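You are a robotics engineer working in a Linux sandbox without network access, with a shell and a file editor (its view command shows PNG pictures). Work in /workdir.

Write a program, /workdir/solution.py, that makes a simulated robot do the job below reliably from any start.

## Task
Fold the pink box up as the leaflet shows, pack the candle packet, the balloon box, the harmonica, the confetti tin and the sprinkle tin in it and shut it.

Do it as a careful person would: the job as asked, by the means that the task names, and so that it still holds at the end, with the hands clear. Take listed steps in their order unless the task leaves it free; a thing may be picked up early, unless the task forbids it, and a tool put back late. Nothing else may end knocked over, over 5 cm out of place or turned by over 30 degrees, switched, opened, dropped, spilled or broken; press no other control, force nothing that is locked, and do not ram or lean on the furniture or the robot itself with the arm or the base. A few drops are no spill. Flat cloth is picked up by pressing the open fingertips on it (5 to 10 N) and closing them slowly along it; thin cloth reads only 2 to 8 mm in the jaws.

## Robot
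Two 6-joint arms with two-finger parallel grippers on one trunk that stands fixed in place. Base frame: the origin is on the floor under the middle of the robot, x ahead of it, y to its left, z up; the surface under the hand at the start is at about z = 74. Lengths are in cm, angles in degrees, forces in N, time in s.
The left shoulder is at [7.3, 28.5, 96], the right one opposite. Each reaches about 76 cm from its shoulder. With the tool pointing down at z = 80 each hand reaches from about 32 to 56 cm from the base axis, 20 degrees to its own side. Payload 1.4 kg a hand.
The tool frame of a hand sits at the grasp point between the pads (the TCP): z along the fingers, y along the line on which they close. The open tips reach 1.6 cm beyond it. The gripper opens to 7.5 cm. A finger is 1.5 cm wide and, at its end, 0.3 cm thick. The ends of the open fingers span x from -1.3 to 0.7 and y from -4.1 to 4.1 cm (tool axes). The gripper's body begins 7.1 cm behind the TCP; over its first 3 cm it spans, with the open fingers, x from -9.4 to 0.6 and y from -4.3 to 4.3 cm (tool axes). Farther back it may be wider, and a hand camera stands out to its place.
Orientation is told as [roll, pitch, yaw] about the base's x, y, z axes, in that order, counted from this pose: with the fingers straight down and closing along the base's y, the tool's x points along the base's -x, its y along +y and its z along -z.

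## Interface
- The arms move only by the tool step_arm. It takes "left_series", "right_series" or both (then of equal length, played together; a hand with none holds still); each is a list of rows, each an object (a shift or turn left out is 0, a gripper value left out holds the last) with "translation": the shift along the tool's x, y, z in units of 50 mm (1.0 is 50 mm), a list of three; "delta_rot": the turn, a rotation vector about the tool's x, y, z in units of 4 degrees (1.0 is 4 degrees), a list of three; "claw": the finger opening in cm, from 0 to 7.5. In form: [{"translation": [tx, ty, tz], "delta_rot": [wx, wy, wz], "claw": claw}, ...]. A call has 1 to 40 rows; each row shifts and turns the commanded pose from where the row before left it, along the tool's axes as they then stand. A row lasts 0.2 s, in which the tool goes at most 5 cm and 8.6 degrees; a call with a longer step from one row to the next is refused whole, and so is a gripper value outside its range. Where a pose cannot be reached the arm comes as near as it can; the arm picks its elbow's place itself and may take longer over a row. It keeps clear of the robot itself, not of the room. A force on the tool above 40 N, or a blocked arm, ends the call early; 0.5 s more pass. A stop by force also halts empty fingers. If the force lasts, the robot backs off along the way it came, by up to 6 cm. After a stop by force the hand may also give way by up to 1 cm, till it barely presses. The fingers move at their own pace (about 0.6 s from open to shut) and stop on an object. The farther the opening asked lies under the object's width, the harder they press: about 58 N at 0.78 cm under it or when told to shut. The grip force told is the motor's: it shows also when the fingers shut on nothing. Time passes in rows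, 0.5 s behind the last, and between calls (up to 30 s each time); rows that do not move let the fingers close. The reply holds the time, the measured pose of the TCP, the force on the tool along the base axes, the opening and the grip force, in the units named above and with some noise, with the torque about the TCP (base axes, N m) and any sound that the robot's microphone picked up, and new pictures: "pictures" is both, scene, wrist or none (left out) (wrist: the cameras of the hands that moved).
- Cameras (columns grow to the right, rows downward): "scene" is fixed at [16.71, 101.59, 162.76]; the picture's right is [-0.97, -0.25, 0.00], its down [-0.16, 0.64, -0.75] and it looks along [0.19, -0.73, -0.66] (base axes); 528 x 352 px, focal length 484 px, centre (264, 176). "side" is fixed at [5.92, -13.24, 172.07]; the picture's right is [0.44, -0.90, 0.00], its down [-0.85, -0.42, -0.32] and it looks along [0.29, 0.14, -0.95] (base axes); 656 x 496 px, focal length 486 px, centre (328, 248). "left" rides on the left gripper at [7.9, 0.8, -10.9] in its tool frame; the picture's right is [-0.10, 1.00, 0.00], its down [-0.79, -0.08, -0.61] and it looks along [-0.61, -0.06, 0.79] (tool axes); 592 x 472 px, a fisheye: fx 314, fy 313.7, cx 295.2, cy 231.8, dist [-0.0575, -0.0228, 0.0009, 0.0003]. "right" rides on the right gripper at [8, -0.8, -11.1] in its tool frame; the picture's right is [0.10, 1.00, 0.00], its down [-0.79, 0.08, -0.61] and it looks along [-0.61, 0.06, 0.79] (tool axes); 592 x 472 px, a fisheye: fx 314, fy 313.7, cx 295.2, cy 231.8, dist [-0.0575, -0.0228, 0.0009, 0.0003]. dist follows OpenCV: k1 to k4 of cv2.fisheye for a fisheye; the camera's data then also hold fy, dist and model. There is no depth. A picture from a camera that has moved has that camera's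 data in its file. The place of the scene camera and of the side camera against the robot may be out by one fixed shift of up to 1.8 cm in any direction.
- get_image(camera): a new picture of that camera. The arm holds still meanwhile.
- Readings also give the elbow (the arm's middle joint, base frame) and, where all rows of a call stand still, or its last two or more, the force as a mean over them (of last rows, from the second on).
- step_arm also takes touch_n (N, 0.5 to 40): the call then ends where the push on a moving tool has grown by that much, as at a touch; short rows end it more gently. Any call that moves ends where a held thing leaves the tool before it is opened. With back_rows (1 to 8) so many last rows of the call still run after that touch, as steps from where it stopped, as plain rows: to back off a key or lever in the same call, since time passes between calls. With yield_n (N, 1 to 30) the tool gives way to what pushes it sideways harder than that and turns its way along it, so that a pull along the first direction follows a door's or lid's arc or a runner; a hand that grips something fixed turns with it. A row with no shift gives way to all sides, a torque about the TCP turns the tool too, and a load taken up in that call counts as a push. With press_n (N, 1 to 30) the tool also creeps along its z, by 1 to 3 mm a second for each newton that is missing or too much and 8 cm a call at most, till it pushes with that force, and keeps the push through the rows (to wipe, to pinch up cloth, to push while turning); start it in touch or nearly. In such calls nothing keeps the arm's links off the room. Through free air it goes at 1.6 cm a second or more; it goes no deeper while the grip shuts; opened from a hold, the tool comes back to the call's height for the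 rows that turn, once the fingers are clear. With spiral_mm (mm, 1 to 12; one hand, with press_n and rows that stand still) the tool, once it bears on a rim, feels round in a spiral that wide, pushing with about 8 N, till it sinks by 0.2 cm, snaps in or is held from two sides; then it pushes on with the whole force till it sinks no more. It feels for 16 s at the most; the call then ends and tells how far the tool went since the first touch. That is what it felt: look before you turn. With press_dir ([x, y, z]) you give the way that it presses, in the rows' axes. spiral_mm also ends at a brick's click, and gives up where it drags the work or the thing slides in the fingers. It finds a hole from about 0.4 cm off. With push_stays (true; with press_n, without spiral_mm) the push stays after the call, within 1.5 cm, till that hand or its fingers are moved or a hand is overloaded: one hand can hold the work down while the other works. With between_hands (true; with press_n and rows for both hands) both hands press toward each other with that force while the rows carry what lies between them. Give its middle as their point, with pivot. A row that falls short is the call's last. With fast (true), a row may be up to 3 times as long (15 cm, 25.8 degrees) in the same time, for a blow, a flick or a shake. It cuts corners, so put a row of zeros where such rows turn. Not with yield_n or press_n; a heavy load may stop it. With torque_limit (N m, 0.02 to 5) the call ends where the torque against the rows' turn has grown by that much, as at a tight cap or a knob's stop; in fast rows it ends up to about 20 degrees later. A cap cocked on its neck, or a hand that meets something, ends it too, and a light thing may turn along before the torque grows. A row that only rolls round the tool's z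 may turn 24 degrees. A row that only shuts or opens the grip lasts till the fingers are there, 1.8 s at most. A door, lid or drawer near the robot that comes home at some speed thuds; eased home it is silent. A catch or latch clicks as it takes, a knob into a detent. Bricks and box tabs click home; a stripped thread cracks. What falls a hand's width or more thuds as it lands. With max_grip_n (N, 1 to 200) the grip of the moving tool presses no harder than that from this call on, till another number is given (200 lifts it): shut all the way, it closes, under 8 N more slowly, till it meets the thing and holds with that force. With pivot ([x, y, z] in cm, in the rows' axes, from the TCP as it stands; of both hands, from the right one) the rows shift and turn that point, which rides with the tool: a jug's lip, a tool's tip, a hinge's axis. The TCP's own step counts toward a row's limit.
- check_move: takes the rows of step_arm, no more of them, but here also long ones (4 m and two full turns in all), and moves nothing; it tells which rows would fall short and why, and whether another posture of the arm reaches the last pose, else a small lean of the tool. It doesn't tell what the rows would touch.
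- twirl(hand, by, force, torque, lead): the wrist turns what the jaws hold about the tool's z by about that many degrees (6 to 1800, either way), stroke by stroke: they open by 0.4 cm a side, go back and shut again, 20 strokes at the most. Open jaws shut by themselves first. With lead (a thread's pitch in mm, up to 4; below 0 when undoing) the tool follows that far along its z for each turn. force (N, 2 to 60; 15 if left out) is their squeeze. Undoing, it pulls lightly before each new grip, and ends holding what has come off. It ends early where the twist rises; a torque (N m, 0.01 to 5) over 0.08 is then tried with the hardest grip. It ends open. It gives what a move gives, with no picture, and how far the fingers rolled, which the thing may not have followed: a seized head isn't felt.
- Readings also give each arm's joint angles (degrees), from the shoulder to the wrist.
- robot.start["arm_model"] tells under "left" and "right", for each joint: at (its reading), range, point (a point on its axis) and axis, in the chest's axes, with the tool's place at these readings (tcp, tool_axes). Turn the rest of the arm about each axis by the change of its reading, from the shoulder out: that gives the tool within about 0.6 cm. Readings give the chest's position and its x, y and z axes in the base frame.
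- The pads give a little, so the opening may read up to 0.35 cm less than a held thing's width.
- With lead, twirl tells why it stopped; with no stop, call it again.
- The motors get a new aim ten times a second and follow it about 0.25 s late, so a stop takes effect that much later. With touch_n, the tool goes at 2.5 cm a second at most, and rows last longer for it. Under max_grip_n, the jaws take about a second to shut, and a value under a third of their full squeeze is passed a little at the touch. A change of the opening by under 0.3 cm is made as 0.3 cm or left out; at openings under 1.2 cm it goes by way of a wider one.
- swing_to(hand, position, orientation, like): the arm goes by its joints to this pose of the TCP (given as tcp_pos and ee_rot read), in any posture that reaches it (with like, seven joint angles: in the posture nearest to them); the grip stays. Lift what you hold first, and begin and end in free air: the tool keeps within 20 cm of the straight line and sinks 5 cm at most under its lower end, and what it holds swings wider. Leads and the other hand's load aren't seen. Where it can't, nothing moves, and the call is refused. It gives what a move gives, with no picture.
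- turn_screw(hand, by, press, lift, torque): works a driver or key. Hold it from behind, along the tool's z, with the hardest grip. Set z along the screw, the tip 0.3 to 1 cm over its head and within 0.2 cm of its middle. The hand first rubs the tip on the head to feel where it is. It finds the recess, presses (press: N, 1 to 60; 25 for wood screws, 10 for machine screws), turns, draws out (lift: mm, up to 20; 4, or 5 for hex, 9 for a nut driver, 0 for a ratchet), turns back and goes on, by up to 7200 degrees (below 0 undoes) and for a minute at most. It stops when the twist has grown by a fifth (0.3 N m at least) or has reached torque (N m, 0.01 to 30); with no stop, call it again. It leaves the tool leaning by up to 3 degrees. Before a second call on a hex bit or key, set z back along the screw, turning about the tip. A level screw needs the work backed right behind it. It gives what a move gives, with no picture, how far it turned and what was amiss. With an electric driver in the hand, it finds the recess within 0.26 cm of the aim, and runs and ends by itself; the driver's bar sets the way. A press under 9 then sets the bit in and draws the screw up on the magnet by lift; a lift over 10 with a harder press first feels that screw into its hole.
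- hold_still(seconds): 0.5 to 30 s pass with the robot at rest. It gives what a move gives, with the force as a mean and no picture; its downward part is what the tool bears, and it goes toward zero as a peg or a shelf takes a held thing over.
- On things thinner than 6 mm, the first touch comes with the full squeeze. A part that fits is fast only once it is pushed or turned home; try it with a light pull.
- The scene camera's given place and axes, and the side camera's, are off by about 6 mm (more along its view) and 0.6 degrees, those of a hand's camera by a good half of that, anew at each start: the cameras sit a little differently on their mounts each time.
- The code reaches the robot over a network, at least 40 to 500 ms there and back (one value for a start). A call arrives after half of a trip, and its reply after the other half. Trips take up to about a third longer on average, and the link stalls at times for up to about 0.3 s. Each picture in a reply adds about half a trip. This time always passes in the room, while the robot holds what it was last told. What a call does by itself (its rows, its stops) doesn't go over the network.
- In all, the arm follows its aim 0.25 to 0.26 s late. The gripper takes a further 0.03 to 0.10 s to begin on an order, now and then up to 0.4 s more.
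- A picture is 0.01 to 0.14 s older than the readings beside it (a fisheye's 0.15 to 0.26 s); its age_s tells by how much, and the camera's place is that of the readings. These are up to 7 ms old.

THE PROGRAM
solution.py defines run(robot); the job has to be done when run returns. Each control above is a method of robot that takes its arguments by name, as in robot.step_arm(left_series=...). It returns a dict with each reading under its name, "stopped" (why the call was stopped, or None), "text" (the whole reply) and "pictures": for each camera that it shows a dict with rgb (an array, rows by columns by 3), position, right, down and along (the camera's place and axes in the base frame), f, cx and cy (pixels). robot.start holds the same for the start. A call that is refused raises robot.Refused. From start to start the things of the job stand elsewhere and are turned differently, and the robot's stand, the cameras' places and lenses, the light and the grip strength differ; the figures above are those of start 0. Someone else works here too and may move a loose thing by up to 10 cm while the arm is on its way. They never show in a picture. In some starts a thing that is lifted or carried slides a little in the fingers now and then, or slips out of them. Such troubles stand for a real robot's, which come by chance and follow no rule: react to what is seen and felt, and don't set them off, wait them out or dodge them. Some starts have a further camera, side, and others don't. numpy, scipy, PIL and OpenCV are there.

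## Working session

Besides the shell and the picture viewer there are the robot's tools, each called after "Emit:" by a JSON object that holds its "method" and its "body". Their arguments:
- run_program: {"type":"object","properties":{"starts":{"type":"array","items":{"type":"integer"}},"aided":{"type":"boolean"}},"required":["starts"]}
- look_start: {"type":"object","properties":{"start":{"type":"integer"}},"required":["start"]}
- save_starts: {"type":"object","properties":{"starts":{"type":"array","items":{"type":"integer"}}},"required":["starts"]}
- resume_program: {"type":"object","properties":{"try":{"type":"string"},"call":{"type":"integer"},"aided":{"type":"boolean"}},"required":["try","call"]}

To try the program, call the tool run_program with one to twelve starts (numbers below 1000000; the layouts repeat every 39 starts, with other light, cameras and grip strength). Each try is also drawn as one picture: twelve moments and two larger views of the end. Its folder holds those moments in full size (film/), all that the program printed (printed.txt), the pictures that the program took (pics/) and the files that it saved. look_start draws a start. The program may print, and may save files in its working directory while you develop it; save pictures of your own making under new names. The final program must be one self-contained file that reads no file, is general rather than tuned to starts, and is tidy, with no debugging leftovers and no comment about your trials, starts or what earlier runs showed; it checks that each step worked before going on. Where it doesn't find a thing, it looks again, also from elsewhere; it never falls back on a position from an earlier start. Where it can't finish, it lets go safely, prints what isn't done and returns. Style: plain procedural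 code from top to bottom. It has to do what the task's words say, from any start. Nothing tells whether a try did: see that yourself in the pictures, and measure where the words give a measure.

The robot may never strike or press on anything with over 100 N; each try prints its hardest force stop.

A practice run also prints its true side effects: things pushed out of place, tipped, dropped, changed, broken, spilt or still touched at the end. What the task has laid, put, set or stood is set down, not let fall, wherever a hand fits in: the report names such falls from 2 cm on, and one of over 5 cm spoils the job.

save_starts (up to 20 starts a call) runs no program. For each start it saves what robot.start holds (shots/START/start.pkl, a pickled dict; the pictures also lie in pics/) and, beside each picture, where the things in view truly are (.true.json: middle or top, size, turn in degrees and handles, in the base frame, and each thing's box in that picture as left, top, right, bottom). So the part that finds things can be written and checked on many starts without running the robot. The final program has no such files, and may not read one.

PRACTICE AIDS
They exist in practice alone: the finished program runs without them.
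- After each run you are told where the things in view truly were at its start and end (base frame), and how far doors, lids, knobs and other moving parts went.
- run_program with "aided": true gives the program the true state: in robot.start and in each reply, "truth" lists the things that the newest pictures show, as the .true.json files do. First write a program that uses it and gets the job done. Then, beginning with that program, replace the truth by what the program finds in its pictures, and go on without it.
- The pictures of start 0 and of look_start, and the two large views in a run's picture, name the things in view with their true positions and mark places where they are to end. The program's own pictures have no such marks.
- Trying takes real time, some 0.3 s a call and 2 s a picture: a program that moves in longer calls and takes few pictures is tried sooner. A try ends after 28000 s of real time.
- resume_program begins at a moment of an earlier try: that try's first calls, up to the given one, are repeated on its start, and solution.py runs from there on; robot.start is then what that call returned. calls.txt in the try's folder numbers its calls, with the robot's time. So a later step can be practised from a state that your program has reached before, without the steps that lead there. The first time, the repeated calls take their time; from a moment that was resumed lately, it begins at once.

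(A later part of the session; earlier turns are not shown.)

```bash
cd /workdir && cat src/1_arm.py
```

```text
"""Folds the pink mailer box from its flat blank, packs five party things into it and shuts it.

Lengths are in cm, angles in degrees, forces in N; poses are 4 x 4 matrices.
The box's frame lies under the middle of its floor, with x along the front wall and y toward the lid.
"""
from itertools import cycle, product

import cv2
import numpy as np
from scipy.ndimage import map_coordinates
from scipy.optimize import least_squares
from scipy.spatial.transform import Rotation

HANDS = ('left', 'right')
SIGN = {'left': -1, 'right': 1}
TABLE = 74.0

robot = None
arm = {hand: {} for hand in HANDS}      # calibration, aim and queued rows of each arm
world = {'angles': {}, 'things': {}, 'shots': []}     # the latest reply and all that has been seen


class Trouble(Exception):
    """A move or a look went wrong; the step may be tried again."""


class Unfinished(Exception):
    """A step could not be done."""


# ---------------------------------------------------------------- geometry

def sin(a):
    return np.sin(np.radians(a))


def cos(a):
    return np.cos(np.radians(a))


def atan(y, x):
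    return np.degrees(np.arctan2(y, x))


def rx(a):
    return np.array([[1, 0, 0], [0, cos(a), -sin(a)], [0, sin(a), cos(a)]])


def ry(a):
    return np.array([[cos(a), 0, sin(a)], [0, 1, 0], [-sin(a), 0, cos(a)]])


def rz(a):
    return np.array([[cos(a), -sin(a), 0], [sin(a), cos(a), 0], [0, 0, 1]])


def turn(vector):
    return cv2.Rodrigues(np.radians(np.array(vector, float)))[0]


def rotvec(R):
    return np.degrees(Rotation.from_matrix(R).as_rotvec())


def frame(R=np.eye(3), p=(0, 0, 0)):
    T = np.eye(4)
    T[:3, :3], T[:3, 3] = R, p
    return T


def inv(T):
    return frame(T[:3, :3].T, -T[:3, :3].T @ T[:3, 3])


def put(T, points):
    return np.asarray(points, float) @ T[:3, :3].T + T[:3, 3]


def shift(T, by):
    return frame(T[:3, :3], T[:3, 3] + by)


def at(R, place, point=(0, 0, 1.6)):
    """The pose with axes R that has its own point (the fingertips) at a place."""
    return frame(R, np.asarray(place, float) - R @ np.asarray(point, float))


def gap(A, B):
    return np.linalg.norm(A[:3, 3] - B[:3, 3]), np.linalg.norm(rotvec(A[:3, :3].T @ B[:3, :3]))


def blend(A, B, s, about=(0, 0, 1.6)):
    R = A[:3, :3] @ turn(s * rotvec(A[:3, :3].T @ B[:3, :3]))
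    return at(R, (1 - s) * put(A, about) + s * put(B, about), about)


def yaw_of(T):
    return atan(T[1, 0], T[0, 0])


# ---------------------------------------------------------------- the arms

DOWN = np.diag([-1., 1., -1.])
FLANGE = np.array([[0, 0, 1.], [0, 1, 0], [-1, 0, 0]])
LIMITS = np.array([[-148, 173], [-88, 118], [2, 175], [-88, 88], [2, 178], [-118, 118.]])
STIFFNESS = np.radians([80, 80, 80, 10, 10, 10.])       # N m per degree
PLAY = np.array([.25, .75, .45, .38, .4, .4])           # how far friction lets a joint trail
BACKLASH = np.array([-.15, -.05, 0, 0, -.05, -.05])
MOST_SAG = 12.5

# Forearm, wrist and hand as balls (x, y, z, radius); the last two are the fingers.
BALLS = [np.array([(x, 0, 5 + x / 24, 4.) for x in np.linspace(2, 24.5, 7)]),
         np.array([(7.4, 0, 5, 4.3), (3.5, 0, 3, 3.8), (7.4, 0, 0, 4.2)]),
         np.array([(-4.4, 0, -13, 3.5), (-4.4, 0, -10, 3.5),
                   *[(x, y, -8.5, 2.2) for x in (-7.5, -4.4, -1.3) for y in (-3, 3)],
                   (8, 0, -11.5, 2.5), (4, 0, -12, 1.5), (-2, 0, -4.5, 2.5), (-.7, 0, -1.5, 1.3)])]
RADII = np.concatenate([b[:, 3] for b in BALLS])


def other(hand):
    return HANDS[hand == 'left']


def shoulder(hand):
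    return np.array([6., -30. * SIGN[hand], 96.])


def bearing(hand, place):
    return atan(place[1] - shoulder(hand)[1], place[0] - shoulder(hand)[0])


def links(hand, q):
    """Frames of forearm, wrist and tool, and a point on and the axis of each joint."""
    g = SIGN[hand]
    A = rz(g * q[0])
    B = A @ ry(q[1])
    C = B @ ry(q[2] - 90)
    D = C @ ry(q[3])
    E = D @ rz(-g * (q[4] - 90))
    F = E @ rx(g * q[5])
    p2 = shoulder(hand) + A @ [2, 0, 0]
    p3 = p2 + B @ [0, 0, 26.4]
    p4 = p3 + C @ [24.5, 0, 6.]
    p5 = p4 + D @ [7.4, 0, 0]
    frames = [frame(C, p3), frame(D, p4), frame(F @ FLANGE, p5 + F @ [16.63, 0, -4.4])]
    axes = np.array([[0, 0, g], A[:, 1], A[:, 1], A[:, 1], -g * D[:, 2], g * E[:, 0]])
    return frames, np.array([shoulder(hand), p2, p3, p4, p5, p5]), axes


def pose_of(hand, q):
    return links(hand, q)[0][2]


def joints_of(hand, T):
    """Joint angles for a tool pose, or None where it is too far."""
    g = SIGN[hand]
    F = T[:3, :3] @ FLANGE.T
    wrist = T[:3, 3] - F @ [16.63, 0, -4.4] - shoulder(hand)
    swing = atan(wrist[1], wrist[0])
    G = rz(-swing) @ F
    side = np.degrees(np.arcsin(np.clip(G[1, 0], -1, 1)))
    pitch = (atan(-G[2, 0], G[0, 0]) + 100) % 360 - 100
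    X = (ry(pitch) @ rz(side)).T @ G
    u = np.hypot(wrist[0], wrist[1]) - 2 - 7.4 * cos(pitch)
    v = wrist[2] + 7.4 * sin(pitch)
    upper, fore = 26.4, np.hypot(24.5, 6)
    c = (u * u + v * v - upper ** 2 - fore ** 2) / (2 * upper * fore)
    if abs(c) > 1:
        return None
    elbow = np.degrees(np.arccos(c))
    q2 = atan(u, v) - atan(fore * sin(elbow), upper + fore * c)
    q3 = elbow + atan(6, 24.5)
    return np.array([g * swing, q2, q3, pitch - q2 - q3 + 90, 90 - g * side, g * atan(X[2, 1], X[1, 1])])


def margin(q):
    return -99 if q is None else float(np.min(np.minimum(q - LIMITS[:, 0], LIMITS[:, 1] - q)))


def balls(hand, q):
    return np.concatenate([put(T, b[:, :3]) for T, b in zip(links(hand, q)[0], BALLS)])


def clearance(hand, q):
    """Room between an arm and the other one."""
    A, B = balls(hand, q), balls(other(hand), joints_of(other(hand), arm[other(hand)]['aim']))
    return float((np.linalg.norm(A[:, None] - B[None], axis=2) - RADII[:, None] - RADII).min())


def trunk_room(hand, q):
    return (balls(hand, q - arm[hand]['offset'])[7:, 0] - RADII[7:]).min() - 17


def ease(hand, T):
    """How comfortably a hand takes a pose: below 0 it cannot, from 15 on it is at ease."""
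    q = joints_of(hand, T)
    if q is None:
        return -99
    table_room = (balls(hand, q)[:-2, 2] - RADII[:-2]).min() - TABLE - .3
    return min(15, margin(q), q[2] - 25, 3 * clearance(hand, q), 6 * trunk_room(hand, q), 10 * table_room)


def choose(hand, poses, leans=(0, 15, 30, 38, -15, -30)):
    """The flip and lean of the hand at which all of poses(flip, lean) are easiest."""
    ways = [(flip, lean) for flip in (1, -1) for lean in leans]
    return max(ways, key=lambda way: min(ease(hand, T) for T in poses(*way)) - abs(way[1]) / 10)


def tool(heading, lean=0, tilt=0, spin=0):
    return rz(heading) @ ry(-lean) @ rx(tilt) @ rz(spin) @ DOWN


def read_joints(hand):
    now = world['now']
    roll, pitch, yaw = now[hand + '_ee_rot']
    q = joints_of(hand, frame(rz(yaw) @ ry(pitch) @ rx(roll) @ DOWN, now[hand + '_tcp_pos']))
    coarse = np.delete(np.array(now[hand + '_joint angles'], float), 2)
    return q if q is not None and np.abs(q - coarse).max() < .5 else coarse


def true_joints(hand):
    return read_joints(hand) + arm[hand]['offset'] + BACKLASH * arm[hand]['way']


def where(hand):
    return pose_of(hand, true_joints(hand))


def opening(hand):
    return world['now'][hand + '_grip_width']


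def friction(q):
    return np.array([.25, .42 + .45 * max(0, sin(q[1])), .45, .38, .4, .4])


def sag(hand, q, force, point):
    """The joints' deflection while a point of the tool exerts a force."""
    frames, points, axes = links(hand, q)
    return (axes * np.cross(put(frames[2], point) - points, force)).sum(1) / 100 / STIFFNESS


# ---------------------------------------------------------------- moving

def row_between(A, B):
    D = inv(A) @ B
    return {'translation': (D[:3, 3] / 5).tolist(), 'delta_rot': (rotvec(D[:3, :3]) / 4).tolist()}


def rows_between(A, B, least=1):
    distance, angle = gap(A, B)
    count = max(least, int(max(distance / 4.9, angle / 8.4)) + 1)
    way = [blend(A, B, s, (0, 0, 0)) for s in np.linspace(0, 1, count + 1)]
    return [row_between(a, b) for a, b in zip(way, way[1:])]


def row_pose(row):
    return frame(turn(4 * np.array(row['delta_rot'])), 5 * np.array(row['translation']))


def still():
    return {'translation': [0., 0., 0.], 'delta_rot': [0., 0., 0.]}


def rest_here(hand):
    """Takes the place where the arm stands as its command."""
    arm[hand].update(command=pose_of(hand, read_joints(hand)), aim=where(hand), sag=np.zeros(6), lead=np.zeros(6), rows=[])


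def sync(hand):
    """Gives the arm a command that is known exactly."""
    q = read_joints(hand)
    T = pose_of(hand, q)
    rest_here(hand)
    try:
        world['now'] = robot.swing_to(hand=hand, position=T[:3, 3].tolist(), like=np.insert(q, 2, 0).tolist(),
                                      orientation=Rotation.from_matrix(T[:3, :3] @ DOWN).as_euler('xyz', degrees=True).tolist())
    except robot.Refused:
        pass


def go(hand, T=None, push=(0, 0, 0), point=(0, 0, 1.6), claw=None, step=3., rows=1, joint=False, more=0):
    """Queues rows that take a hand to T, where a point of it exerts the force push (None: the same as before).

    The joints are soft, so the command leads each one by its friction and by its sag under that force.
    In steps under 2 cm the fingers move along with the rows, else they start at once.
    """
    a = arm[hand]
    A = a['aim']
    T = A if T is None else T
    qa, qb = joints_of(hand, A), joints_of(hand, T)
    if margin(qb) < 0 or qa is None:
        raise Trouble(f'the {hand} hand cannot reach its aim')
    sag0, claw0, last = a['sag'], a['claw'], qa + a['sag']
    sag1 = more + (sag0 if push is None else sag(hand, qb, np.asarray(push, float), point))
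    sag1 = sag1 / max(1, np.abs(sag1).max() / MOST_SAG)
    while trunk_room(hand, qb + sag1) < .5 < trunk_room(hand, qb):
        sag1 = .93 * sag1

    def between(s):
        return pose_of(hand, qa + (qb - qa) * s) if joint else blend(A, T, s)

    fine = [between(s) for s in np.linspace(0, 1, 9)]
    longest = max(max(d / step, t / 5.5) for d, t in map(gap, fine, fine[1:]))
    count = max(rows, int(np.ceil(8 * longest)), int(np.ceil(np.abs(sag1 - sag0).max() / 2.5)))
    shares = [i / count for i in range(1, count + 1)]
    if step >= 2 and count >= 3:
        shares[-1:] = [1 - .4 / count, 1 - .1 / count, 1]
    for s in shares:
        q = joints_of(hand, between(s))
        if margin(q) < 0:
            raise Trouble(f'the {hand} hand cannot pass on its way')
        q = q + sag0 + (sag1 - sag0) * s
        a['lead'] = np.clip(a['lead'] + 6 * (q - last), -PLAY, PLAY)
        command = pose_of(hand, q - a['offset'] + a['lead'] / PLAY * (friction(q) - BACKLASH))
        a['rows'] += rows_between(a['command'], command)
        a['command'], last = command, q
        if claw is not None:
            a['rows'][-1]['claw'] = a['claw'] = float(np.clip(claw if step >= 2 else claw0 + (claw - claw0) * s, 0, 7.5))
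    a.update(aim=T, sag=sag1, way=a['lead'] / PLAY)


def wait(hand, rows=1):
    arm[hand]['rows'] += [still() for _ in range(rows)]


def rejoin(hand, done, left):
    """Rows that lead back into a series which ended early."""
    command = arm[hand]['command']
    for row in left[::-1]:
        command = command @ inv(row_pose(row))
    rows = rows_between(pose_of(hand, read_joints(hand)), command, 4)
    claws = [row['claw'] for row in done if 'claw' in row]
    if claws:
        rows[-1]['claw'] = claws[-1]
    return rows + left


def send(rest=1, may_stall=False, **options):
    """Plays the queued rows of both hands. After a stall that is allowed for, the way back to the command is queued."""
    queue = {hand: arm[hand]['rows'] for hand in HANDS if arm[hand]['rows']}
    for hand in queue:
        arm[hand]['rows'] = []
    for _ in range(12):
        if not queue:
            return
        count = max(map(len, queue.values())) + rest
        queue = {hand: rows + [still()] * (count - len(rows)) for hand, rows in queue.items()}
        try:
            world['now'] = robot.step_arm(**{hand + '_series': rows[:40] for hand, rows in queue.items()}, **options)
        except robot.Refused as why:
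            raise Trouble(f'a move was refused: {why}')
        world['heard'] += str(world['now'].get('heard') or '')
        why = world['now']['stopped'] or next((str(v) for k, v in world['now'].items() if 'out of reach' in k), None)
        if not why:
            queue, rest = {hand: rows[40:] for hand, rows in queue.items() if count > 40}, 0
        elif 'left the tool' in why and not world.get('carrying'):
            done = int(why.split()[3])
            for hand in HANDS:
                if hand in queue or np.abs(arm[hand]['sag']).max() > .3:
                    queue[hand] = rejoin(hand, queue.get(hand, [])[:done], queue.get(hand, [])[done:])
                else:
                    rest_here(hand)
        elif 'blocked' in why and may_stall:
            for hand in sorted(HANDS, key=lambda hand: hand in queue):
                send()
                arm[hand]['rows'] = rejoin(hand, [], [])
            return
        else:
            raise Trouble(why)
    raise Trouble('a move kept ending early')


def settle(hand):
    """Corrects each joint by its reading till the free fingertips are where they were sent."""
    send()
    a = arm[hand]
    for _ in range(3):
        if np.linalg.norm(put(where(hand), [0, 0, 1.6]) - put(a['aim'], [0, 0, 1.6])) < .15:
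            return
        q, error, command = read_joints(hand), lack(hand), joints_of(hand, a['command'])
        if command is None:
            return
        large = np.abs(error) > [.08, .12, .12, .25, .25, .3]
        way = np.where(large, np.sign(error), a['way'])
        better = np.where((command - q) * error > 0, command + error, q + error + way * friction(q))
        T = pose_of(hand, np.where(large, better, command))
        a.update(rows=rows_between(a['command'], T), command=T, way=way, lead=way * PLAY)
        send()


def lack(hand):
    return joints_of(hand, arm[hand]['aim']) - true_joints(hand)


def above(hand, T, rise):
    """T raised, leaning outward as far as the reach needs."""
    heading, place = bearing(hand, T[:3, 3]), put(T, [0, 0, 1.6]) + [0, 0, rise]
    for lean in range(0, 60, 3):
        U = at(rz(heading) @ ry(-lean) @ rz(-heading) @ T[:3, :3], place)
        q = joints_of(hand, U)
        if margin(q) > 3 and q[2] > 35:
            return U
    return shift(T, [0, 0, rise])


def lift_off(hand, rise=8):
    """Unloads a hand and raises it."""
    go(hand, step=1, rows=2)
    go(hand, above(hand, arm[hand]['aim'], rise))


def route(hand, T, claw=None):
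    """Goes to T by the joints, bending the way round the other arm if need be."""
    qa, qb = joints_of(hand, arm[hand]['aim']), joints_of(hand, T)
    if qa is None or margin(qb) < 0:
        raise Trouble(f'the {hand} hand cannot reach its aim')
    ways = []
    for aside_by in (0, 5, 10, 15):
        for outward in (0, 7, 14):
            bulge = np.array([-aside_by, outward, -1.3 * outward, .3 * outward, 0, 0])
            way = [qa + (qb - qa) * s + bulge * min(1, 3 * s, 3 - 3 * s) for s in np.linspace(0, 1, 10)]
            room = min(min(2.5, clearance(hand, q), trunk_room(hand, q), margin(q), q[2] - 20) for q in way[1:-1])
            ways.append((room - (aside_by + outward) / 100, way[3::3] if bulge.any() else way[-1:]))
    for q in max(ways, key=lambda way: way[0])[1]:
        go(hand, pose_of(hand, q), claw=claw, joint=True)


def hover(hand, T, claw=None, height=6.):
    """Brings a hand over the pose T, passing high enough over the box."""
    A = arm[hand]['aim']
    card = card_points()
    for level in np.arange(max(TABLE + 9, T[2, 3] + height), TABLE + 26, 3.):
        start, end = above(hand, A, level - A[2, 3]) if level > A[2, 3] + .5 else A, above(hand, T, level - T[2, 3])
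        qa, qb = joints_of(hand, start), joints_of(hand, end)
        if qa is None or qb is None or min(room_over(card, hand, qa + (qb - qa) * s) for s in np.linspace(.1, .9, 9)) > .5:
            break
    if start is not A:
        go(hand, start)
    route(hand, end, claw)
    if level > T[2, 3] + height + 3:
        go(hand, above(hand, T, height))
    send()


def room_over(points, hand, q):
    """Room between a hand, its open fingers included, and some points."""
    tips = put(pose_of(hand, q), [(0, y, z) for y in (-4, 0, 4) for z in (.6, -2)])
    centres, radii = np.r_[balls(hand, q)[7:], tips], np.r_[RADII[7:], np.ones(6)]
    return float((np.linalg.norm(centres[:, None] - points[None], axis=2) - radii[:, None]).min())


def aside(hand):
    """Takes a hand out of the other one's way."""
    place = np.array([32, -38 * SIGN[hand], TABLE + 18])
    hover(hand, frame(tool(bearing(hand, place)), place), height=0)


def recover():
    """Lets go and raises both hands after a move that went wrong."""
    world['carrying'] = False
    for hand in HANDS:
        rest_here(hand)
    for hand in HANDS:
        try:
            if arm[hand]['aim'][2, 3] < TABLE + 12:
                go(hand, claw=min(7.5, opening(hand) + 1.5))
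                wait(hand, 2)
                go(hand, above(hand, arm[hand]['aim'], 8), step=1.5)
                send(max_grip_n=200)
        except Trouble:
            rest_here(hand)
        sync(hand)


def insist(what, done, action, tries=4):
    """Repeats an action till a look shows that it has worked."""
    for attempt in range(tries + 1):
        try:
            if done():
                return
            if attempt < tries:
                action()
        except Trouble as why:
            print(f'{what}: {why}')
            recover()
    raise Unfinished(what)
```

```bash
cd /workdir && cat src/2_model.py src/3_see.py
```

```text
# ---------------------------------------------------------------- the box

THICK = .26
WALL = 3.92


def mirrored(half):
    return half + [(-x, y) for x, y in half[::-1]]


# Each panel of the flat blank: the panel it hangs on, a point and the direction of its crease, its outline.
PANELS = {
    'base': (None, (0, 0), (1, 0), mirrored([(9.65, -6.65), (9.65, 6.65)])),
    'front': ('base', (0, -6.65), (-1, 0), mirrored([(9.75, -6.65), (9.75, -10.57)])),
    'top': ('front', (0, -10.57), (-1, 0), mirrored([(9.35, -10.57), (9.35, -11.24)])),
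    'inner': ('top', (0, -11.24), (-1, 0),
              mirrored([(9.34, -11.24), (9.06, -14.92), (7.05, -14.92), (6.85, -15.23), (3.76, -15.23), (3.56, -14.92)])),
    'back': ('base', (0, 6.65), (1, 0), mirrored([(9.59, 6.65), (9.59, 10.57)])),
    'lid': ('back', (0, 10.57), (1, 0), mirrored([(9.2, 10.57), (9.2, 22.89)])),
    'flap': ('lid', (0, 22.89), (1, 0), mirrored([(8.6, 22.89), (7.46, 25.88)]))}
for sx, end in ((-1, 'L'), (1, 'R')):
    for name, parent, point, axis, outline in (
            ('side', 'base', (sx * 9.65, 0), (0, -sx), [(9.65, -6.33), (13.52, -6.33), (13.52, 6.33), (9.65, 6.33)]),
            ('front ear', 'side' + end, (sx * 11.6, -6.33), (-1, 0),
             [(9.95, -6.33), (9.95, -11.33), (12.35, -11.33), (13.33, -9.36), (13.33, -6.33)]),
            ('back ear', 'side' + end, (sx * 11.6, 6.33), (1, 0), [(9.92, 6.33), (13.33, 6.33), (13.33, 8.94), (12.33, 10.94), (9.92, 10.94)]),
            ('wing', 'lid', (sx * 9.22, 17.5), (0, -sx), [(9.2, 11.05), (10.3, 11.6), (11.42, 12.94), (12.22, 14.6), (12.22, 21.), (9.2, 22.17)])):
        PANELS[name + end] = (parent, point, axis, [(sx * x, y) for x, y in outline])


LOCKED = {'front': 89, 'top': 90, 'inner': 89, 'sideL': 89, 'sideR': 89, 'front earL': 90, 'front earR': 90}


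def angle(name):
    """How far a crease is folded; the hood is the wall top and the inner wall taken as one panel."""
    if name == 'hood':
        _, y, z = polar(.67, angle('top')) + polar(3.71, angle('top') + angle('inner'))
        return atan(z, y)
    return world['angles'].get(name, 0.)


def folded(angles):
    """For each panel the pose that takes it from the flat blank to its place, in the box's frame."""
    poses = {'base': np.eye(4)}
    for name, (parent, point, axis, _) in list(PANELS.items())[1:]:
        pivot = (*point, THICK / 2)
        poses[name] = poses[parent] @ at(turn(np.array([*axis, 0]) * angles.get(name, 0.)), pivot, pivot)
    return poses


def crease(name, along=0.):
    """Frame of a crease: x along it, y out along the unfolded panel, z toward the inside."""
    parent, point, axis, _ = PANELS['top' if name == 'hood' else name]
    axes = np.c_[[*axis, 0.], [-axis[1], axis[0], 0], [0, 0, 1]]
    return world['box'] @ folded(world['angles'])[parent] @ frame(axes, [*point, THICK / 2]) @ frame(p=[along, 0, 0])


def polar(radius, degrees, off=0.):
    """A point of a crease's cross-section; off is its distance from the outer face of a panel at that angle."""
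    return np.array([0, radius * cos(degrees) + off * sin(degrees), radius * sin(degrees) - off * cos(degrees)])


def outline_points(outline, spacing):
    """Points round an outline, anticlockwise, its corners among them."""
    corners = np.array(outline)
    if cv2.contourArea(corners.astype(np.float32), oriented=True) < 0:
        corners = corners[::-1]
    return np.concatenate([np.linspace(a, b, max(1, int(np.linalg.norm(b - a) / spacing)), endpoint=False)
                           for a, b in zip(corners, np.roll(corners, -1, 0))])


def at_height(points, z):
    return np.c_[points, np.full(len(points), z)]


def panel_at(points):
    """The number of the panel at points of the flat blank, or -1."""
    cells = np.clip(20 * points[:, :2] + 600.5, 0, 1199).astype(int)
    return PLAN[cells[:, 1], cells[:, 0]]


def placed(poses, points, owner):
    """Points of the flat blank, each taken along with its panel."""
    return np.einsum('nij,n...j->n...i', poses[owner, :3], np.insert(points, 3, 1, -1))


def make_strips():
    """The narrow faces all round the panels, and the two slots, cut into short strips: corners, normal and panel of each."""
    strips = []
    for k, (_, _, _, outline) in enumerate(PANELS.values()):
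        rim = outline_points(outline, .45)
        for a, b in zip(rim, np.roll(rim, -1, 0)):
            normal = np.array([b[1] - a[1], a[0] - b[0], 0]) / np.linalg.norm(b - a)
            strips.append(([(*a, 0), (*b, 0), (*b, THICK), (*a, THICK)], normal, k))
    for sx in (-1, 1):
        quads = [[(x, -5.75), (x + .365, -5.75), (x + .365, -6.2), (x, -6.2)] for x in np.linspace(3.5, 7.15, 10, endpoint=False)]
        for quad in quads + [np.roll(quads[k], 1, 0) for k in (0, 0, -1, -1)]:
            strips.append((at_height(np.array(quad) * [sx, 1], THICK), (0, 0, 1), 0))
    return map(np.array, zip(*strips))


PLAN = np.full((1200, 1200), -1, np.int16)
for number, panel in enumerate(PANELS.values()):
    cv2.fillPoly(PLAN, [np.round(20 * np.array(panel[3]) + 600).astype(np.int32)], number)
STRIPS, FACING, OWNER = make_strips()
TUCKED = (FACING[:, 2] > 0) | np.isin(OWNER, [k for k, name in enumerate(PANELS) if name.startswith('front ear')])
CUT = (panel_at(STRIPS.mean(1) + .08 * FACING) < 0) | (FACING[:, 2] > 0)


def card_points(box=None):
    """Points all over the box as it now stands."""
    points = []
    for name, T in folded(world['angles']).items():
        rim = outline_points(PANELS[name][3], 1.2)
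        shares = (1, .66, .33) if name == 'lid' else (1,)
        points += [put(T, at_height(rim.mean(0) + s * (rim - rim.mean(0)), THICK)) for s in shares]
    return put(world['box'] if box is None else box, np.concatenate(points))


# ---------------------------------------------------------------- seeing

SEEN_TIPS = np.array([[.62, -3.9, 1.55], [.62, 3.9, 1.55]])
DOUBT = (1, 1, .2, .6, .6, 3)        # how far the camera may be from where it is thought to be, against the box
TEAL = np.array([.77, 1., .955])
AROUND = np.array([(cos(a), sin(a)) for a in np.arange(0, 360, 11.25)])
MAP_CORNER, MAP_SIZE = np.array([10., -48.]), (72, 110)


def project(picture, camera, points):
    x, y, z = np.moveaxis(put(inv(camera), points), -1, 0)
    if picture.get('model') == 'fisheye':
        radius = np.hypot(x, y) + 1e-9
        t = np.minimum(np.arctan2(radius, z), 1.45)
        scale = t * np.polyval([*picture['dist'][::-1], 1], t * t) / radius
    else:
        scale = 1 / np.maximum(z, 1e-3)
    return np.stack([picture['cx'] + picture['f'] * x * scale,
                     picture['cy'] + picture.get('fy', picture['f']) * y * scale], -1)


def camera_of(picture):
    u, _, v = np.linalg.svd(np.array([picture['right'], picture['down'], picture['along']], float).T)
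    return frame(u @ v, picture['position'])


def eye(hand):
    return where(hand) @ arm[hand]['mount']


def coloured(picture, hand):
    """Adds to a picture how pink it is and its hues: red and blue against green, and the brightness against the table's."""
    smooth = cv2.GaussianBlur(picture['rgb'].astype(np.float32), (0, 0), .8) + 4
    teal = (smooth[..., 1] > 1.13 * smooth[..., 0]) & (smooth[..., 1] > 45)
    if teal.mean() > .08:
        arm[hand]['white'] = np.median(smooth[teal], 0) / TEAL
    red, green, blue = np.moveaxis(smooth / arm[hand].get('white', 110), -1, 0)
    picture = {**picture, 'pink': 110 * (red - green), 'teal': teal.astype(np.float32),
               'hues': np.dstack([np.log(red / green), np.log(blue / green), (red + green + blue) / 3]).astype(np.float32)}
    picture['clear'] = clear_view(picture, hand)
    rosy = np.minimum(picture['hues'][..., 0] - .19, picture['hues'][..., 1] + .13)
    picture['evidence'] = np.clip(rosy / .08, -1, 1) * picture['clear']
    picture['soft'] = cv2.GaussianBlur(picture['evidence'], (0, 0), 3)
    return picture


def take(hand):
    return coloured(robot.get_image(camera=hand)['pictures'][hand], hand)


def from_above(picture, camera, image, z, step):
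    """An image of a picture laid onto the level z; its rows run along x and its columns along y."""
    x, y = np.meshgrid(*(np.arange(a, a + size, step) for a, size in zip(MAP_CORNER, MAP_SIZE)), indexing='ij')
    pixels = project(picture, camera, np.dstack([x, y, np.full(x.shape, z)])).astype(np.float32)
    return cv2.remap(image, pixels, None, cv2.INTER_LINEAR)


def clear_view(picture, hand):
    """Where a picture shows the scene, and not the robot's hands or the dark round the lens."""
    rows, columns = np.indices(picture['pink'].shape)
    mask = (np.hypot(columns - picture['cx'], rows - picture['cy']) < 285).astype(np.uint8)
    finger = np.array([(.65, 0, 1.8), (.65, .35, 1.7), (.65, 2.7, -5.6), (.65, 2.3, -7.8), (-4.3, 0, -4.8)]) + [0, opening(hand) / 2, 0]
    body = np.array([(.65, 0, -6.2), (.65, 4.2, -6.2), (.65, 4.2, -9.3), (.65, 2.3, -11.5), (.65, -2.3, -11.5)])
    parts = [put(where(hand), part * [1, side, 1]) for part in (finger, body) for side in (1, -1)]
    tips = [(-.5, side * (opening(other(hand)) / 2 + y), z) for side in (1, -1) for y, z in ((.3, .5), (1, -2), (1.5, -5))]
    ball = np.concatenate([np.roll(at_height(AROUND, 0), k, 1) for k in range(3)])
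    for centre, radius in zip(np.r_[balls(other(hand), true_joints(other(hand))), put(where(other(hand)), tips)],
                              np.r_[RADII + .6, [1.3, 2.2, 3.2] * 2]):
        if put(inv(eye(hand)), centre)[2] > radius / 2:
            parts.append(centre + radius * ball)
    for part in parts:
        cv2.fillPoly(mask, [cv2.convexHull(project(picture, eye(hand), part).astype(np.int32))], 0)
    return cv2.erode(mask, np.ones((7, 7), np.uint8))


def draw(picture, camera, angles):
    """The model as a camera in the box's frame sees it: where it is pink, and the pixels and visibility of its strips."""
    poses = np.array(list(folded(angles).values()))
    corners = placed(poses, STRIPS, OWNER)
    pixels, middle = project(picture, camera, corners), corners.mean(1)
    facing = (np.einsum('nij,nj->ni', poses[OWNER, :3, :3], FACING) * (camera[:3, 3] - middle)).sum(1) > 0
    visible = ~(TUCKED & (angles.get('inner', 0) > 80))
    mask, fixed = np.zeros(picture['pink'].shape, np.uint8), np.round(16 * pixels).astype(np.int32)
    for k, T in enumerate(poses):
        viewer, local = put(inv(T), camera[:3, 3]), put(inv(T), middle)
        share = (THICK / 2 - viewer[2]) / (local[:, 2] - viewer[2] + 1e-9)
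        visible &= (share < 0) | (share > .985) | (panel_at(viewer + share[:, None] * (local - viewer)) != k)
        for corner in (0, 3):
            cv2.fillPoly(mask, [fixed[(OWNER == k) & (FACING[:, 2] == 0), corner]], 1, shift=4)
    for strip in fixed[CUT & facing & visible]:
        cv2.fillConvexPoly(mask, strip, 0, shift=4)
    return mask, pixels, visible


def expected_edges(picture, camera, angles):
    """The model's borders between pink and not pink in clear view: flat points, their panels, pixels and normals."""
    mask, pixels, visible = draw(picture, camera, angles)
    points, owner = np.r_[STRIPS[:, :2].mean(1), STRIPS[:, 2:].mean(1)], np.r_[OWNER, OWNER]
    ends = np.r_[pixels[:, :2], pixels[:, 2:]]
    pixels, tangent = ends.mean(1), ends[:, 1] - ends[:, 0]
    length = np.linalg.norm(tangent, axis=1)
    normal = tangent[:, ::-1] * [1, -1] / (length[:, None] + 1e-9)
    ahead, behind = (sample(mask, pixels + d * normal, 0) for d in (1.6, -1.6))
    normal[ahead > behind] *= -1
    good = (ahead != behind) & (sample(mask, pixels + 3.2 * normal, 0) == 0) & (sample(picture['clear'], pixels, 0) > 0)
    good &= np.r_[visible, visible] & (length > 2)
    return points[good], owner[good], pixels[good], normal[good]


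def sample(image, pixels, order=1):
    return map_coordinates(image, [pixels[..., 1], pixels[..., 0]], order=order)


def find_edges(picture, camera, angles, width):
    """The expected borders that the picture shows within width pixels, as they are found there, and how many were expected."""
    points, owner, pixels, normal = expected_edges(picture, camera, angles)
    steps = np.arange(-width - 3, width + 3.01, .5)
    across = pixels[:, None] + steps[None, :, None] * normal[:, None]
    value, sure = sample(picture['pink'], across), sample(picture['evidence'], across)
    drop = (value[:, :-4] - value[:, 4:])[:, 3:-3]
    edge = (sure[:, :-10] > .3) & (np.minimum(sure[:, 8:-2], sure[:, 10:]) < -.1) & (drop > 5)
    edge[:, 1:-1] &= (drop[:, 1:-1] >= drop[:, :-2]) & (drop[:, 1:-1] >= drop[:, 2:])
    rank = (edge * np.minimum(drop, 15) / (1 + (steps[5:-5] / width) ** 2))[:, 1:-1]
    i, k = np.arange(len(points)), rank.argmax(1) + 1
    bend = np.minimum(drop[i, k - 1] - 2 * drop[i, k] + drop[i, k + 1], -1e-3)
    offset = steps[k + 5] + .5 * np.clip(.5 * (drop[i, k - 1] - drop[i, k + 1]) / bend, -1, 1)
    good = rank.max(1, initial=0) > 0
    return (points[good], owner[good], (pixels + offset[:, None] * normal)[good], normal[good]), len(points)


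def misfit(picture, camera, angles, found):
    points, owner, pixels, normal = found
    return ((project(picture, camera, placed(np.array(list(folded(angles).values())), points, owner)) - pixels) * normal).sum(1)


def fit_edges(picture, camera, angles, loose, widths, doubt):
    """Lays the model's borders on the picture's by moving the camera and the loose creases, each as far as it is in doubt.

    Returns the camera, the angles, the borders found, and how many of the expected ones fit and do not fit.
    """
    def state(x):
        R = rz(x[5]) @ turn([*x[3:5], 0]) @ camera[:3, :3]
        return frame(R, camera[:3, 3] + x[:3]), {**angles, **{name: angles.get(name, 0.) + by for name, by in zip(loose, x[6:])}}

    doubt = np.r_[doubt, list(loose.values())]
    x = np.zeros(len(doubt))
    for width in widths:
        found, expected = find_edges(picture, *state(x), width)
        error = misfit(picture, *state(x), found)
        slopes = np.array([misfit(picture, *state(x + by), found) - error for by in np.eye(len(x)) / 50]).T * 50
        step = np.zeros(len(x))
        for _ in range(8):
            weight = 1 / (1 + ((error + slopes @ step) / max(1, width / 3)) ** 2) / max(3, width)
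            step = -np.linalg.solve(slopes.T * weight @ slopes + np.diag(doubt ** -2.), slopes.T * weight @ error + x / doubt ** 2)
        x = x + step
    hits = np.sum(np.abs(error + slopes @ step) < 1.5)
    return *state(x), found, hits, expected - hits


def agreement(picture, camera, angles):
    return float(picture['evidence'][draw(picture, camera, angles)[0] > 0].sum())


def slide(picture, camera, angles, reach):
    """The camera's pose after a search for how far the box has slid and turned."""
    points, owner, _, normal = (part[::3] for part in expected_edges(picture, camera, angles))
    points = placed(np.array(list(folded(angles).values())), points, owner)
    steps = np.arange(-reach, reach + .1, .4)
    shifts, fits = np.array([(x, y, 0) for x in steps for y in steps]), []
    for yaw in 3.5 * steps:
        pixels = project(picture, camera, points @ rz(yaw).T + shifts[:, None])
        score = np.minimum(sample(picture['soft'], pixels - 5 * normal, 0), -sample(picture['soft'], pixels + 5 * normal, 0)).clip(0).sum(1)
        score -= np.hypot(np.linalg.norm(shifts, axis=1), yaw / 4)
        fits.append((score.max(), inv(frame(rz(yaw), shifts[score.argmax()])) @ camera))
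    return max(fits, key=lambda fit: fit[0])[1]


def scan(picture, camera, angles, names):
    """The angles, with those of one or two creases set as they agree best with the picture."""
    trials = [dict(zip(names, values)) for values in product(np.arange(0, 121, 4. * len(names)), repeat=len(names))]
    return {**angles, **max(trials, key=lambda trial: agreement(picture, camera, {**angles, **trial})
                            - 2 * sum(abs(a - angle(name)) for name, a in trial.items()))}


def fit_box(picture, camera, names, or_else):
    """Camera and angles, when the named creases may have been folded to any angle, and the counts of borders that fit and do not."""
    def merit(fit):
        return fit[3] - .7 * fit[4] - .1 * sum(abs(fit[1].get(name, 0) - angle(name)) for name in names)

    loose = {name: 20 if name in names else .3 if name in LOCKED and angle('inner') > 80 else 3
             for name in PANELS if name in names or abs(angle(name)) > 4}
    guesses = [world['angles']] + [{**world['angles'], **angles} for angles in or_else]
    if names:
        guesses += [scan(picture, camera, world['angles'], names[:2])] + [{**world['angles'], names[0]: a} for a in range(8, 100, 15)]
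    fits = [fit_edges(picture, slide(picture, camera, angles, 3.2), angles, loose, (8, 5, 3), DOUBT) for angles in guesses]
    camera, angles, *_ = max(fits, key=merit)
    for name in names:
        fits.append(fit_edges(picture, camera, scan(picture, camera, angles, [name]), loose, (5, 3, 3), DOUBT))
        camera, angles, *_ = max(fits, key=merit)
    camera, angles, _, hits, misses = fit_edges(picture, camera, angles, loose, (3, 3), DOUBT)
    return camera, angles, hits, misses


def look(hand, *names, or_else=()):
    """Finds anew where the box is and how far the named creases are folded; or_else lists other states that it may be in.

    Where the picture is not as expected, the hand looks again from higher up and searches more widely.
    """
    send()
    names, claw = ['top' if name == 'hood' else name for name in names], arm[hand]['claw']
    for again, least in enumerate((1.2, 1., .7)):
        if again:
            go(hand, above(hand, arm[hand]['aim'], 5), claw=7.5)
            send(rest=2)
        picture, boxes = take(hand), [world['box']]
        if again:
            boxes.append(match_box(picture, eye(hand), world['box'], range(-40, 41, 4))[1])
        camera, angles, hits, misses = max((fit_box(picture, inv(box) @ eye(hand), names, or_else) for box in boxes),
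                                           key=lambda fit: fit[2] - .7 * fit[3])
        world['quality'] = hits, misses
        if hits > max(35, least * misses):
            break
    else:
        raise Trouble('the box does not look as it should')
    if again:
        go(hand, claw=claw, rows=3)
    tips, box = put(where(hand), [0, 0, 1.6]), eye(hand) @ inv(camera)
    box = at(rz(yaw_of(box)), tips, put(inv(box), tips))
    world.update(box=frame(box[:3, :3], [*box[:2, 3], TABLE]), angles=angles)


def tip_pixels(picture, hand):
    """Where the tips of the open fingers show in their own camera."""
    bright, tips = cv2.GaussianBlur(picture['rgb'].astype(np.float32).max(2), (0, 0), .7), []
    for x, y in np.round(project(picture, arm[hand]['given mount'], SEEN_TIPS)).astype(int):
        patch = cv2.resize(bright[y - 24:y + 40, x - 32:x + 32], None, fx=4, fy=4, interpolation=cv2.INTER_CUBIC)
        dark = patch < (np.percentile(patch[200:], 15) + np.median(patch[:120])) / 2
        count, labels, stats, _ = cv2.connectedComponentsWithStats(dark.astype(np.uint8))
        if count < 2:
            return None
        v, u = np.nonzero(labels == 1 + stats[1:, 4].argmax())
        top = v < v.min() + 12
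        tips.append([x - 32.5 + (u[top].mean() + .5) / 4, y - 24.5 + (v[top].mean() + .5) / 4])
    return np.array(tips)


def calibrate():
    """Fits the joints' offsets, the cameras' mounts and the places of the box to all survey pictures."""
    def unpack(x):
        arms = {hand: (part[:6], arm[hand]['given mount'] @ frame(turn(part[9:]), part[6:9]))
                for hand, part in zip(HANDS, x[:24].reshape(2, 12))}
        return arms, [T @ frame(rz(yaw), [dx, dy, 0]) for T, (dx, dy, yaw) in zip(world['places'], x[24:].reshape(-1, 3))]

    def errors(x):
        arms, places = unpack(x)
        parts = [x[:24] / np.tile([2, 2, 2, 2, 2, 3, .3, .3, .3, .4, .4, .4], 2), x[24:] / 10]
        for hand, place, q, points, pixels, normal in world['shots']:
            camera = inv(places[place]) @ pose_of(hand, q + arms[hand][0]) @ arms[hand][1]
            parts.append(((project(arm[hand]['lens'], camera, points) - pixels) * normal).sum(1) / 6)
        for hand in HANDS:
            if arm[hand]['tips']:
                parts.append((project(arm[hand]['lens'], arms[hand][1], SEEN_TIPS) - np.median(arm[hand]['tips'], 0)).ravel() / .7)
        return np.concatenate(parts)

    arms, world['places'] = unpack(least_squares(errors, np.zeros(24 + 3 * len(world['places']))).x)
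    world['box'] = world['places'][-1]
    for hand in HANDS:
        a = arm[hand]
        q = joints_of(hand, a['aim']) - a['offset']
        a['offset'], a['mount'] = arms[hand]
        a['aim'] = pose_of(hand, q + a['offset'])


VIEWS = [(2, 3, 14, 0, 0, 0), (0, 0, 9, 10, 25, 55), (3, 8, 10, 30, -25, -55),
         (0, -5, 8, 0, -25, 50), (2, 2, 9, 35, 20, -20), (-3, 3, 9, 5, 10, -65)]


def survey(hand, views=VIEWS):
    """Pictures the box from several postures and calibrates the arm on it."""
    for x, y, z, lean, tilt, spin in views:
        place = put(world['box'], [x, y, z])
        out = (place - shoulder(hand)) * [1, 1, 0]
        place -= out * (1 - np.clip(np.linalg.norm(out), 28, 50) / np.linalg.norm(out))
        poses = [frame(tool(bearing(hand, place), more, tilt, spin), place) for more in range(lean, 60, 5)]
        pose = next((T for T in poses if ease(hand, T) > 6), None)
        if pose is None:
            continue
        route(hand, pose, 7.5)
        send(rest=2)
        picture = take(hand)
        tips = tip_pixels(picture, hand)
        if tips is not None:
            arm[hand]['tips'].append(tips)
        camera = slide(picture, inv(world['box']) @ eye(hand), world['angles'], 4.)
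        loose = {name: 2 for name in PANELS if abs(angle(name)) > 4}
        _, angles, (points, owner, pixels, normal), hits, misses = fit_edges(picture, camera, world['angles'], loose,
                                                                             (20, 14, 8, 5, 3, 3), (1.5, 1.5, 1.5, 3, 3, 3))
        if hits > max(70, 1.5 * misses):
            points = placed(np.array(list(folded(angles).values())), points, owner)
            world['shots'].append((hand, len(world['places']) - 1, true_joints(hand) - arm[hand]['offset'],
                                   points[::2], pixels[::2], normal[::2]))
            calibrate()
    aside(hand)
    if sum(shot[0] == hand for shot in world['shots']) < 3:
        raise Trouble(f'the {hand} hand has not seen enough of the blank')


def overview(hand, x, y, lean):
    """A picture from high above a place."""
    place = np.array([x, y, TABLE + 19])
    poses = [at(tool(bearing(hand, place), more), place) for more in range(lean, 60, 4)]
    route(hand, next((T for T in poses if ease(hand, T) > 3), poses[0]), 7.5)
    send(rest=2)
    return take(hand)


def match_box(picture, camera, box, turns):
    """Lays the model, turned by each of some angles, over the picture; returns how well it fits at best and where."""
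    step, half, fits = .5, 56, []
    seen = np.pad(from_above(picture, camera, picture['evidence'], TABLE, step), half)
    poses = folded(world['angles'])
    for by in turns:
        T, model = box @ frame(rz(by)), np.zeros((2 * half + 1, 2 * half + 1), np.uint8)
        for name, panel in PANELS.items():
            rays = put(T @ poses[name], at_height(panel[3], THICK)) - camera[:3, 3]
            shadow = camera[:2, 3] + rays[:, :2] * (TABLE - camera[2, 3]) / np.minimum(rays[:, 2:], -3)
            cv2.fillPoly(model, [np.round((shadow - box[:2, 3]) / step + half).astype(np.int32)[:, ::-1]], 1)
        rim = cv2.dilate(model, np.ones((13, 13), np.uint8)) - model
        score = cv2.matchTemplate(seen, model.astype(np.float32) - rim, cv2.TM_CCORR) / (model.sum() + rim.sum())
        cell = np.unravel_index(score.argmax(), score.shape)
        fits.append((score.max(), frame(T[:3, :3], [*(MAP_CORNER + step * np.array(cell)), TABLE])))
    return max(fits, key=lambda fit: fit[0])


def find_blank():
    """Finds the flat blank roughly, and again from right above it."""
    box = frame(p=[44, 20, TABLE])
    for x, y in ((32, 20), (30, 32), (42, 5), (45, 35)):
        score, box = match_box(overview('left', x, y, 15), eye('left'), frame(p=box[:3, 3]), range(-80, 81, 4))
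        if score > .3:
            picture = overview('left', max(25, box[0, 3] - 12), box[1, 3] + 4, 15)
            score, box = match_box(picture, eye('left'), frame(p=box[:3, 3]), range(-80, 81, 2))
        if score > .55:
            world.update(box=box, places=[box])
            return
    raise Unfinished('finding the blank')


def begin():
    world.update(now=robot.start, heard='')
    for hand in HANDS:
        picture = robot.start['pictures'][hand]
        mount = inv(pose_of(hand, read_joints(hand))) @ camera_of(picture)
        arm[hand].update({'offset': np.zeros(6), 'way': np.zeros(6), 'claw': opening(hand), 'mount': mount, 'given mount': mount, 'tips': [],
                          'lens': {key: value for key, value in picture.items() if key != 'rgb'}})
    for hand in HANDS:
        sync(hand)
```

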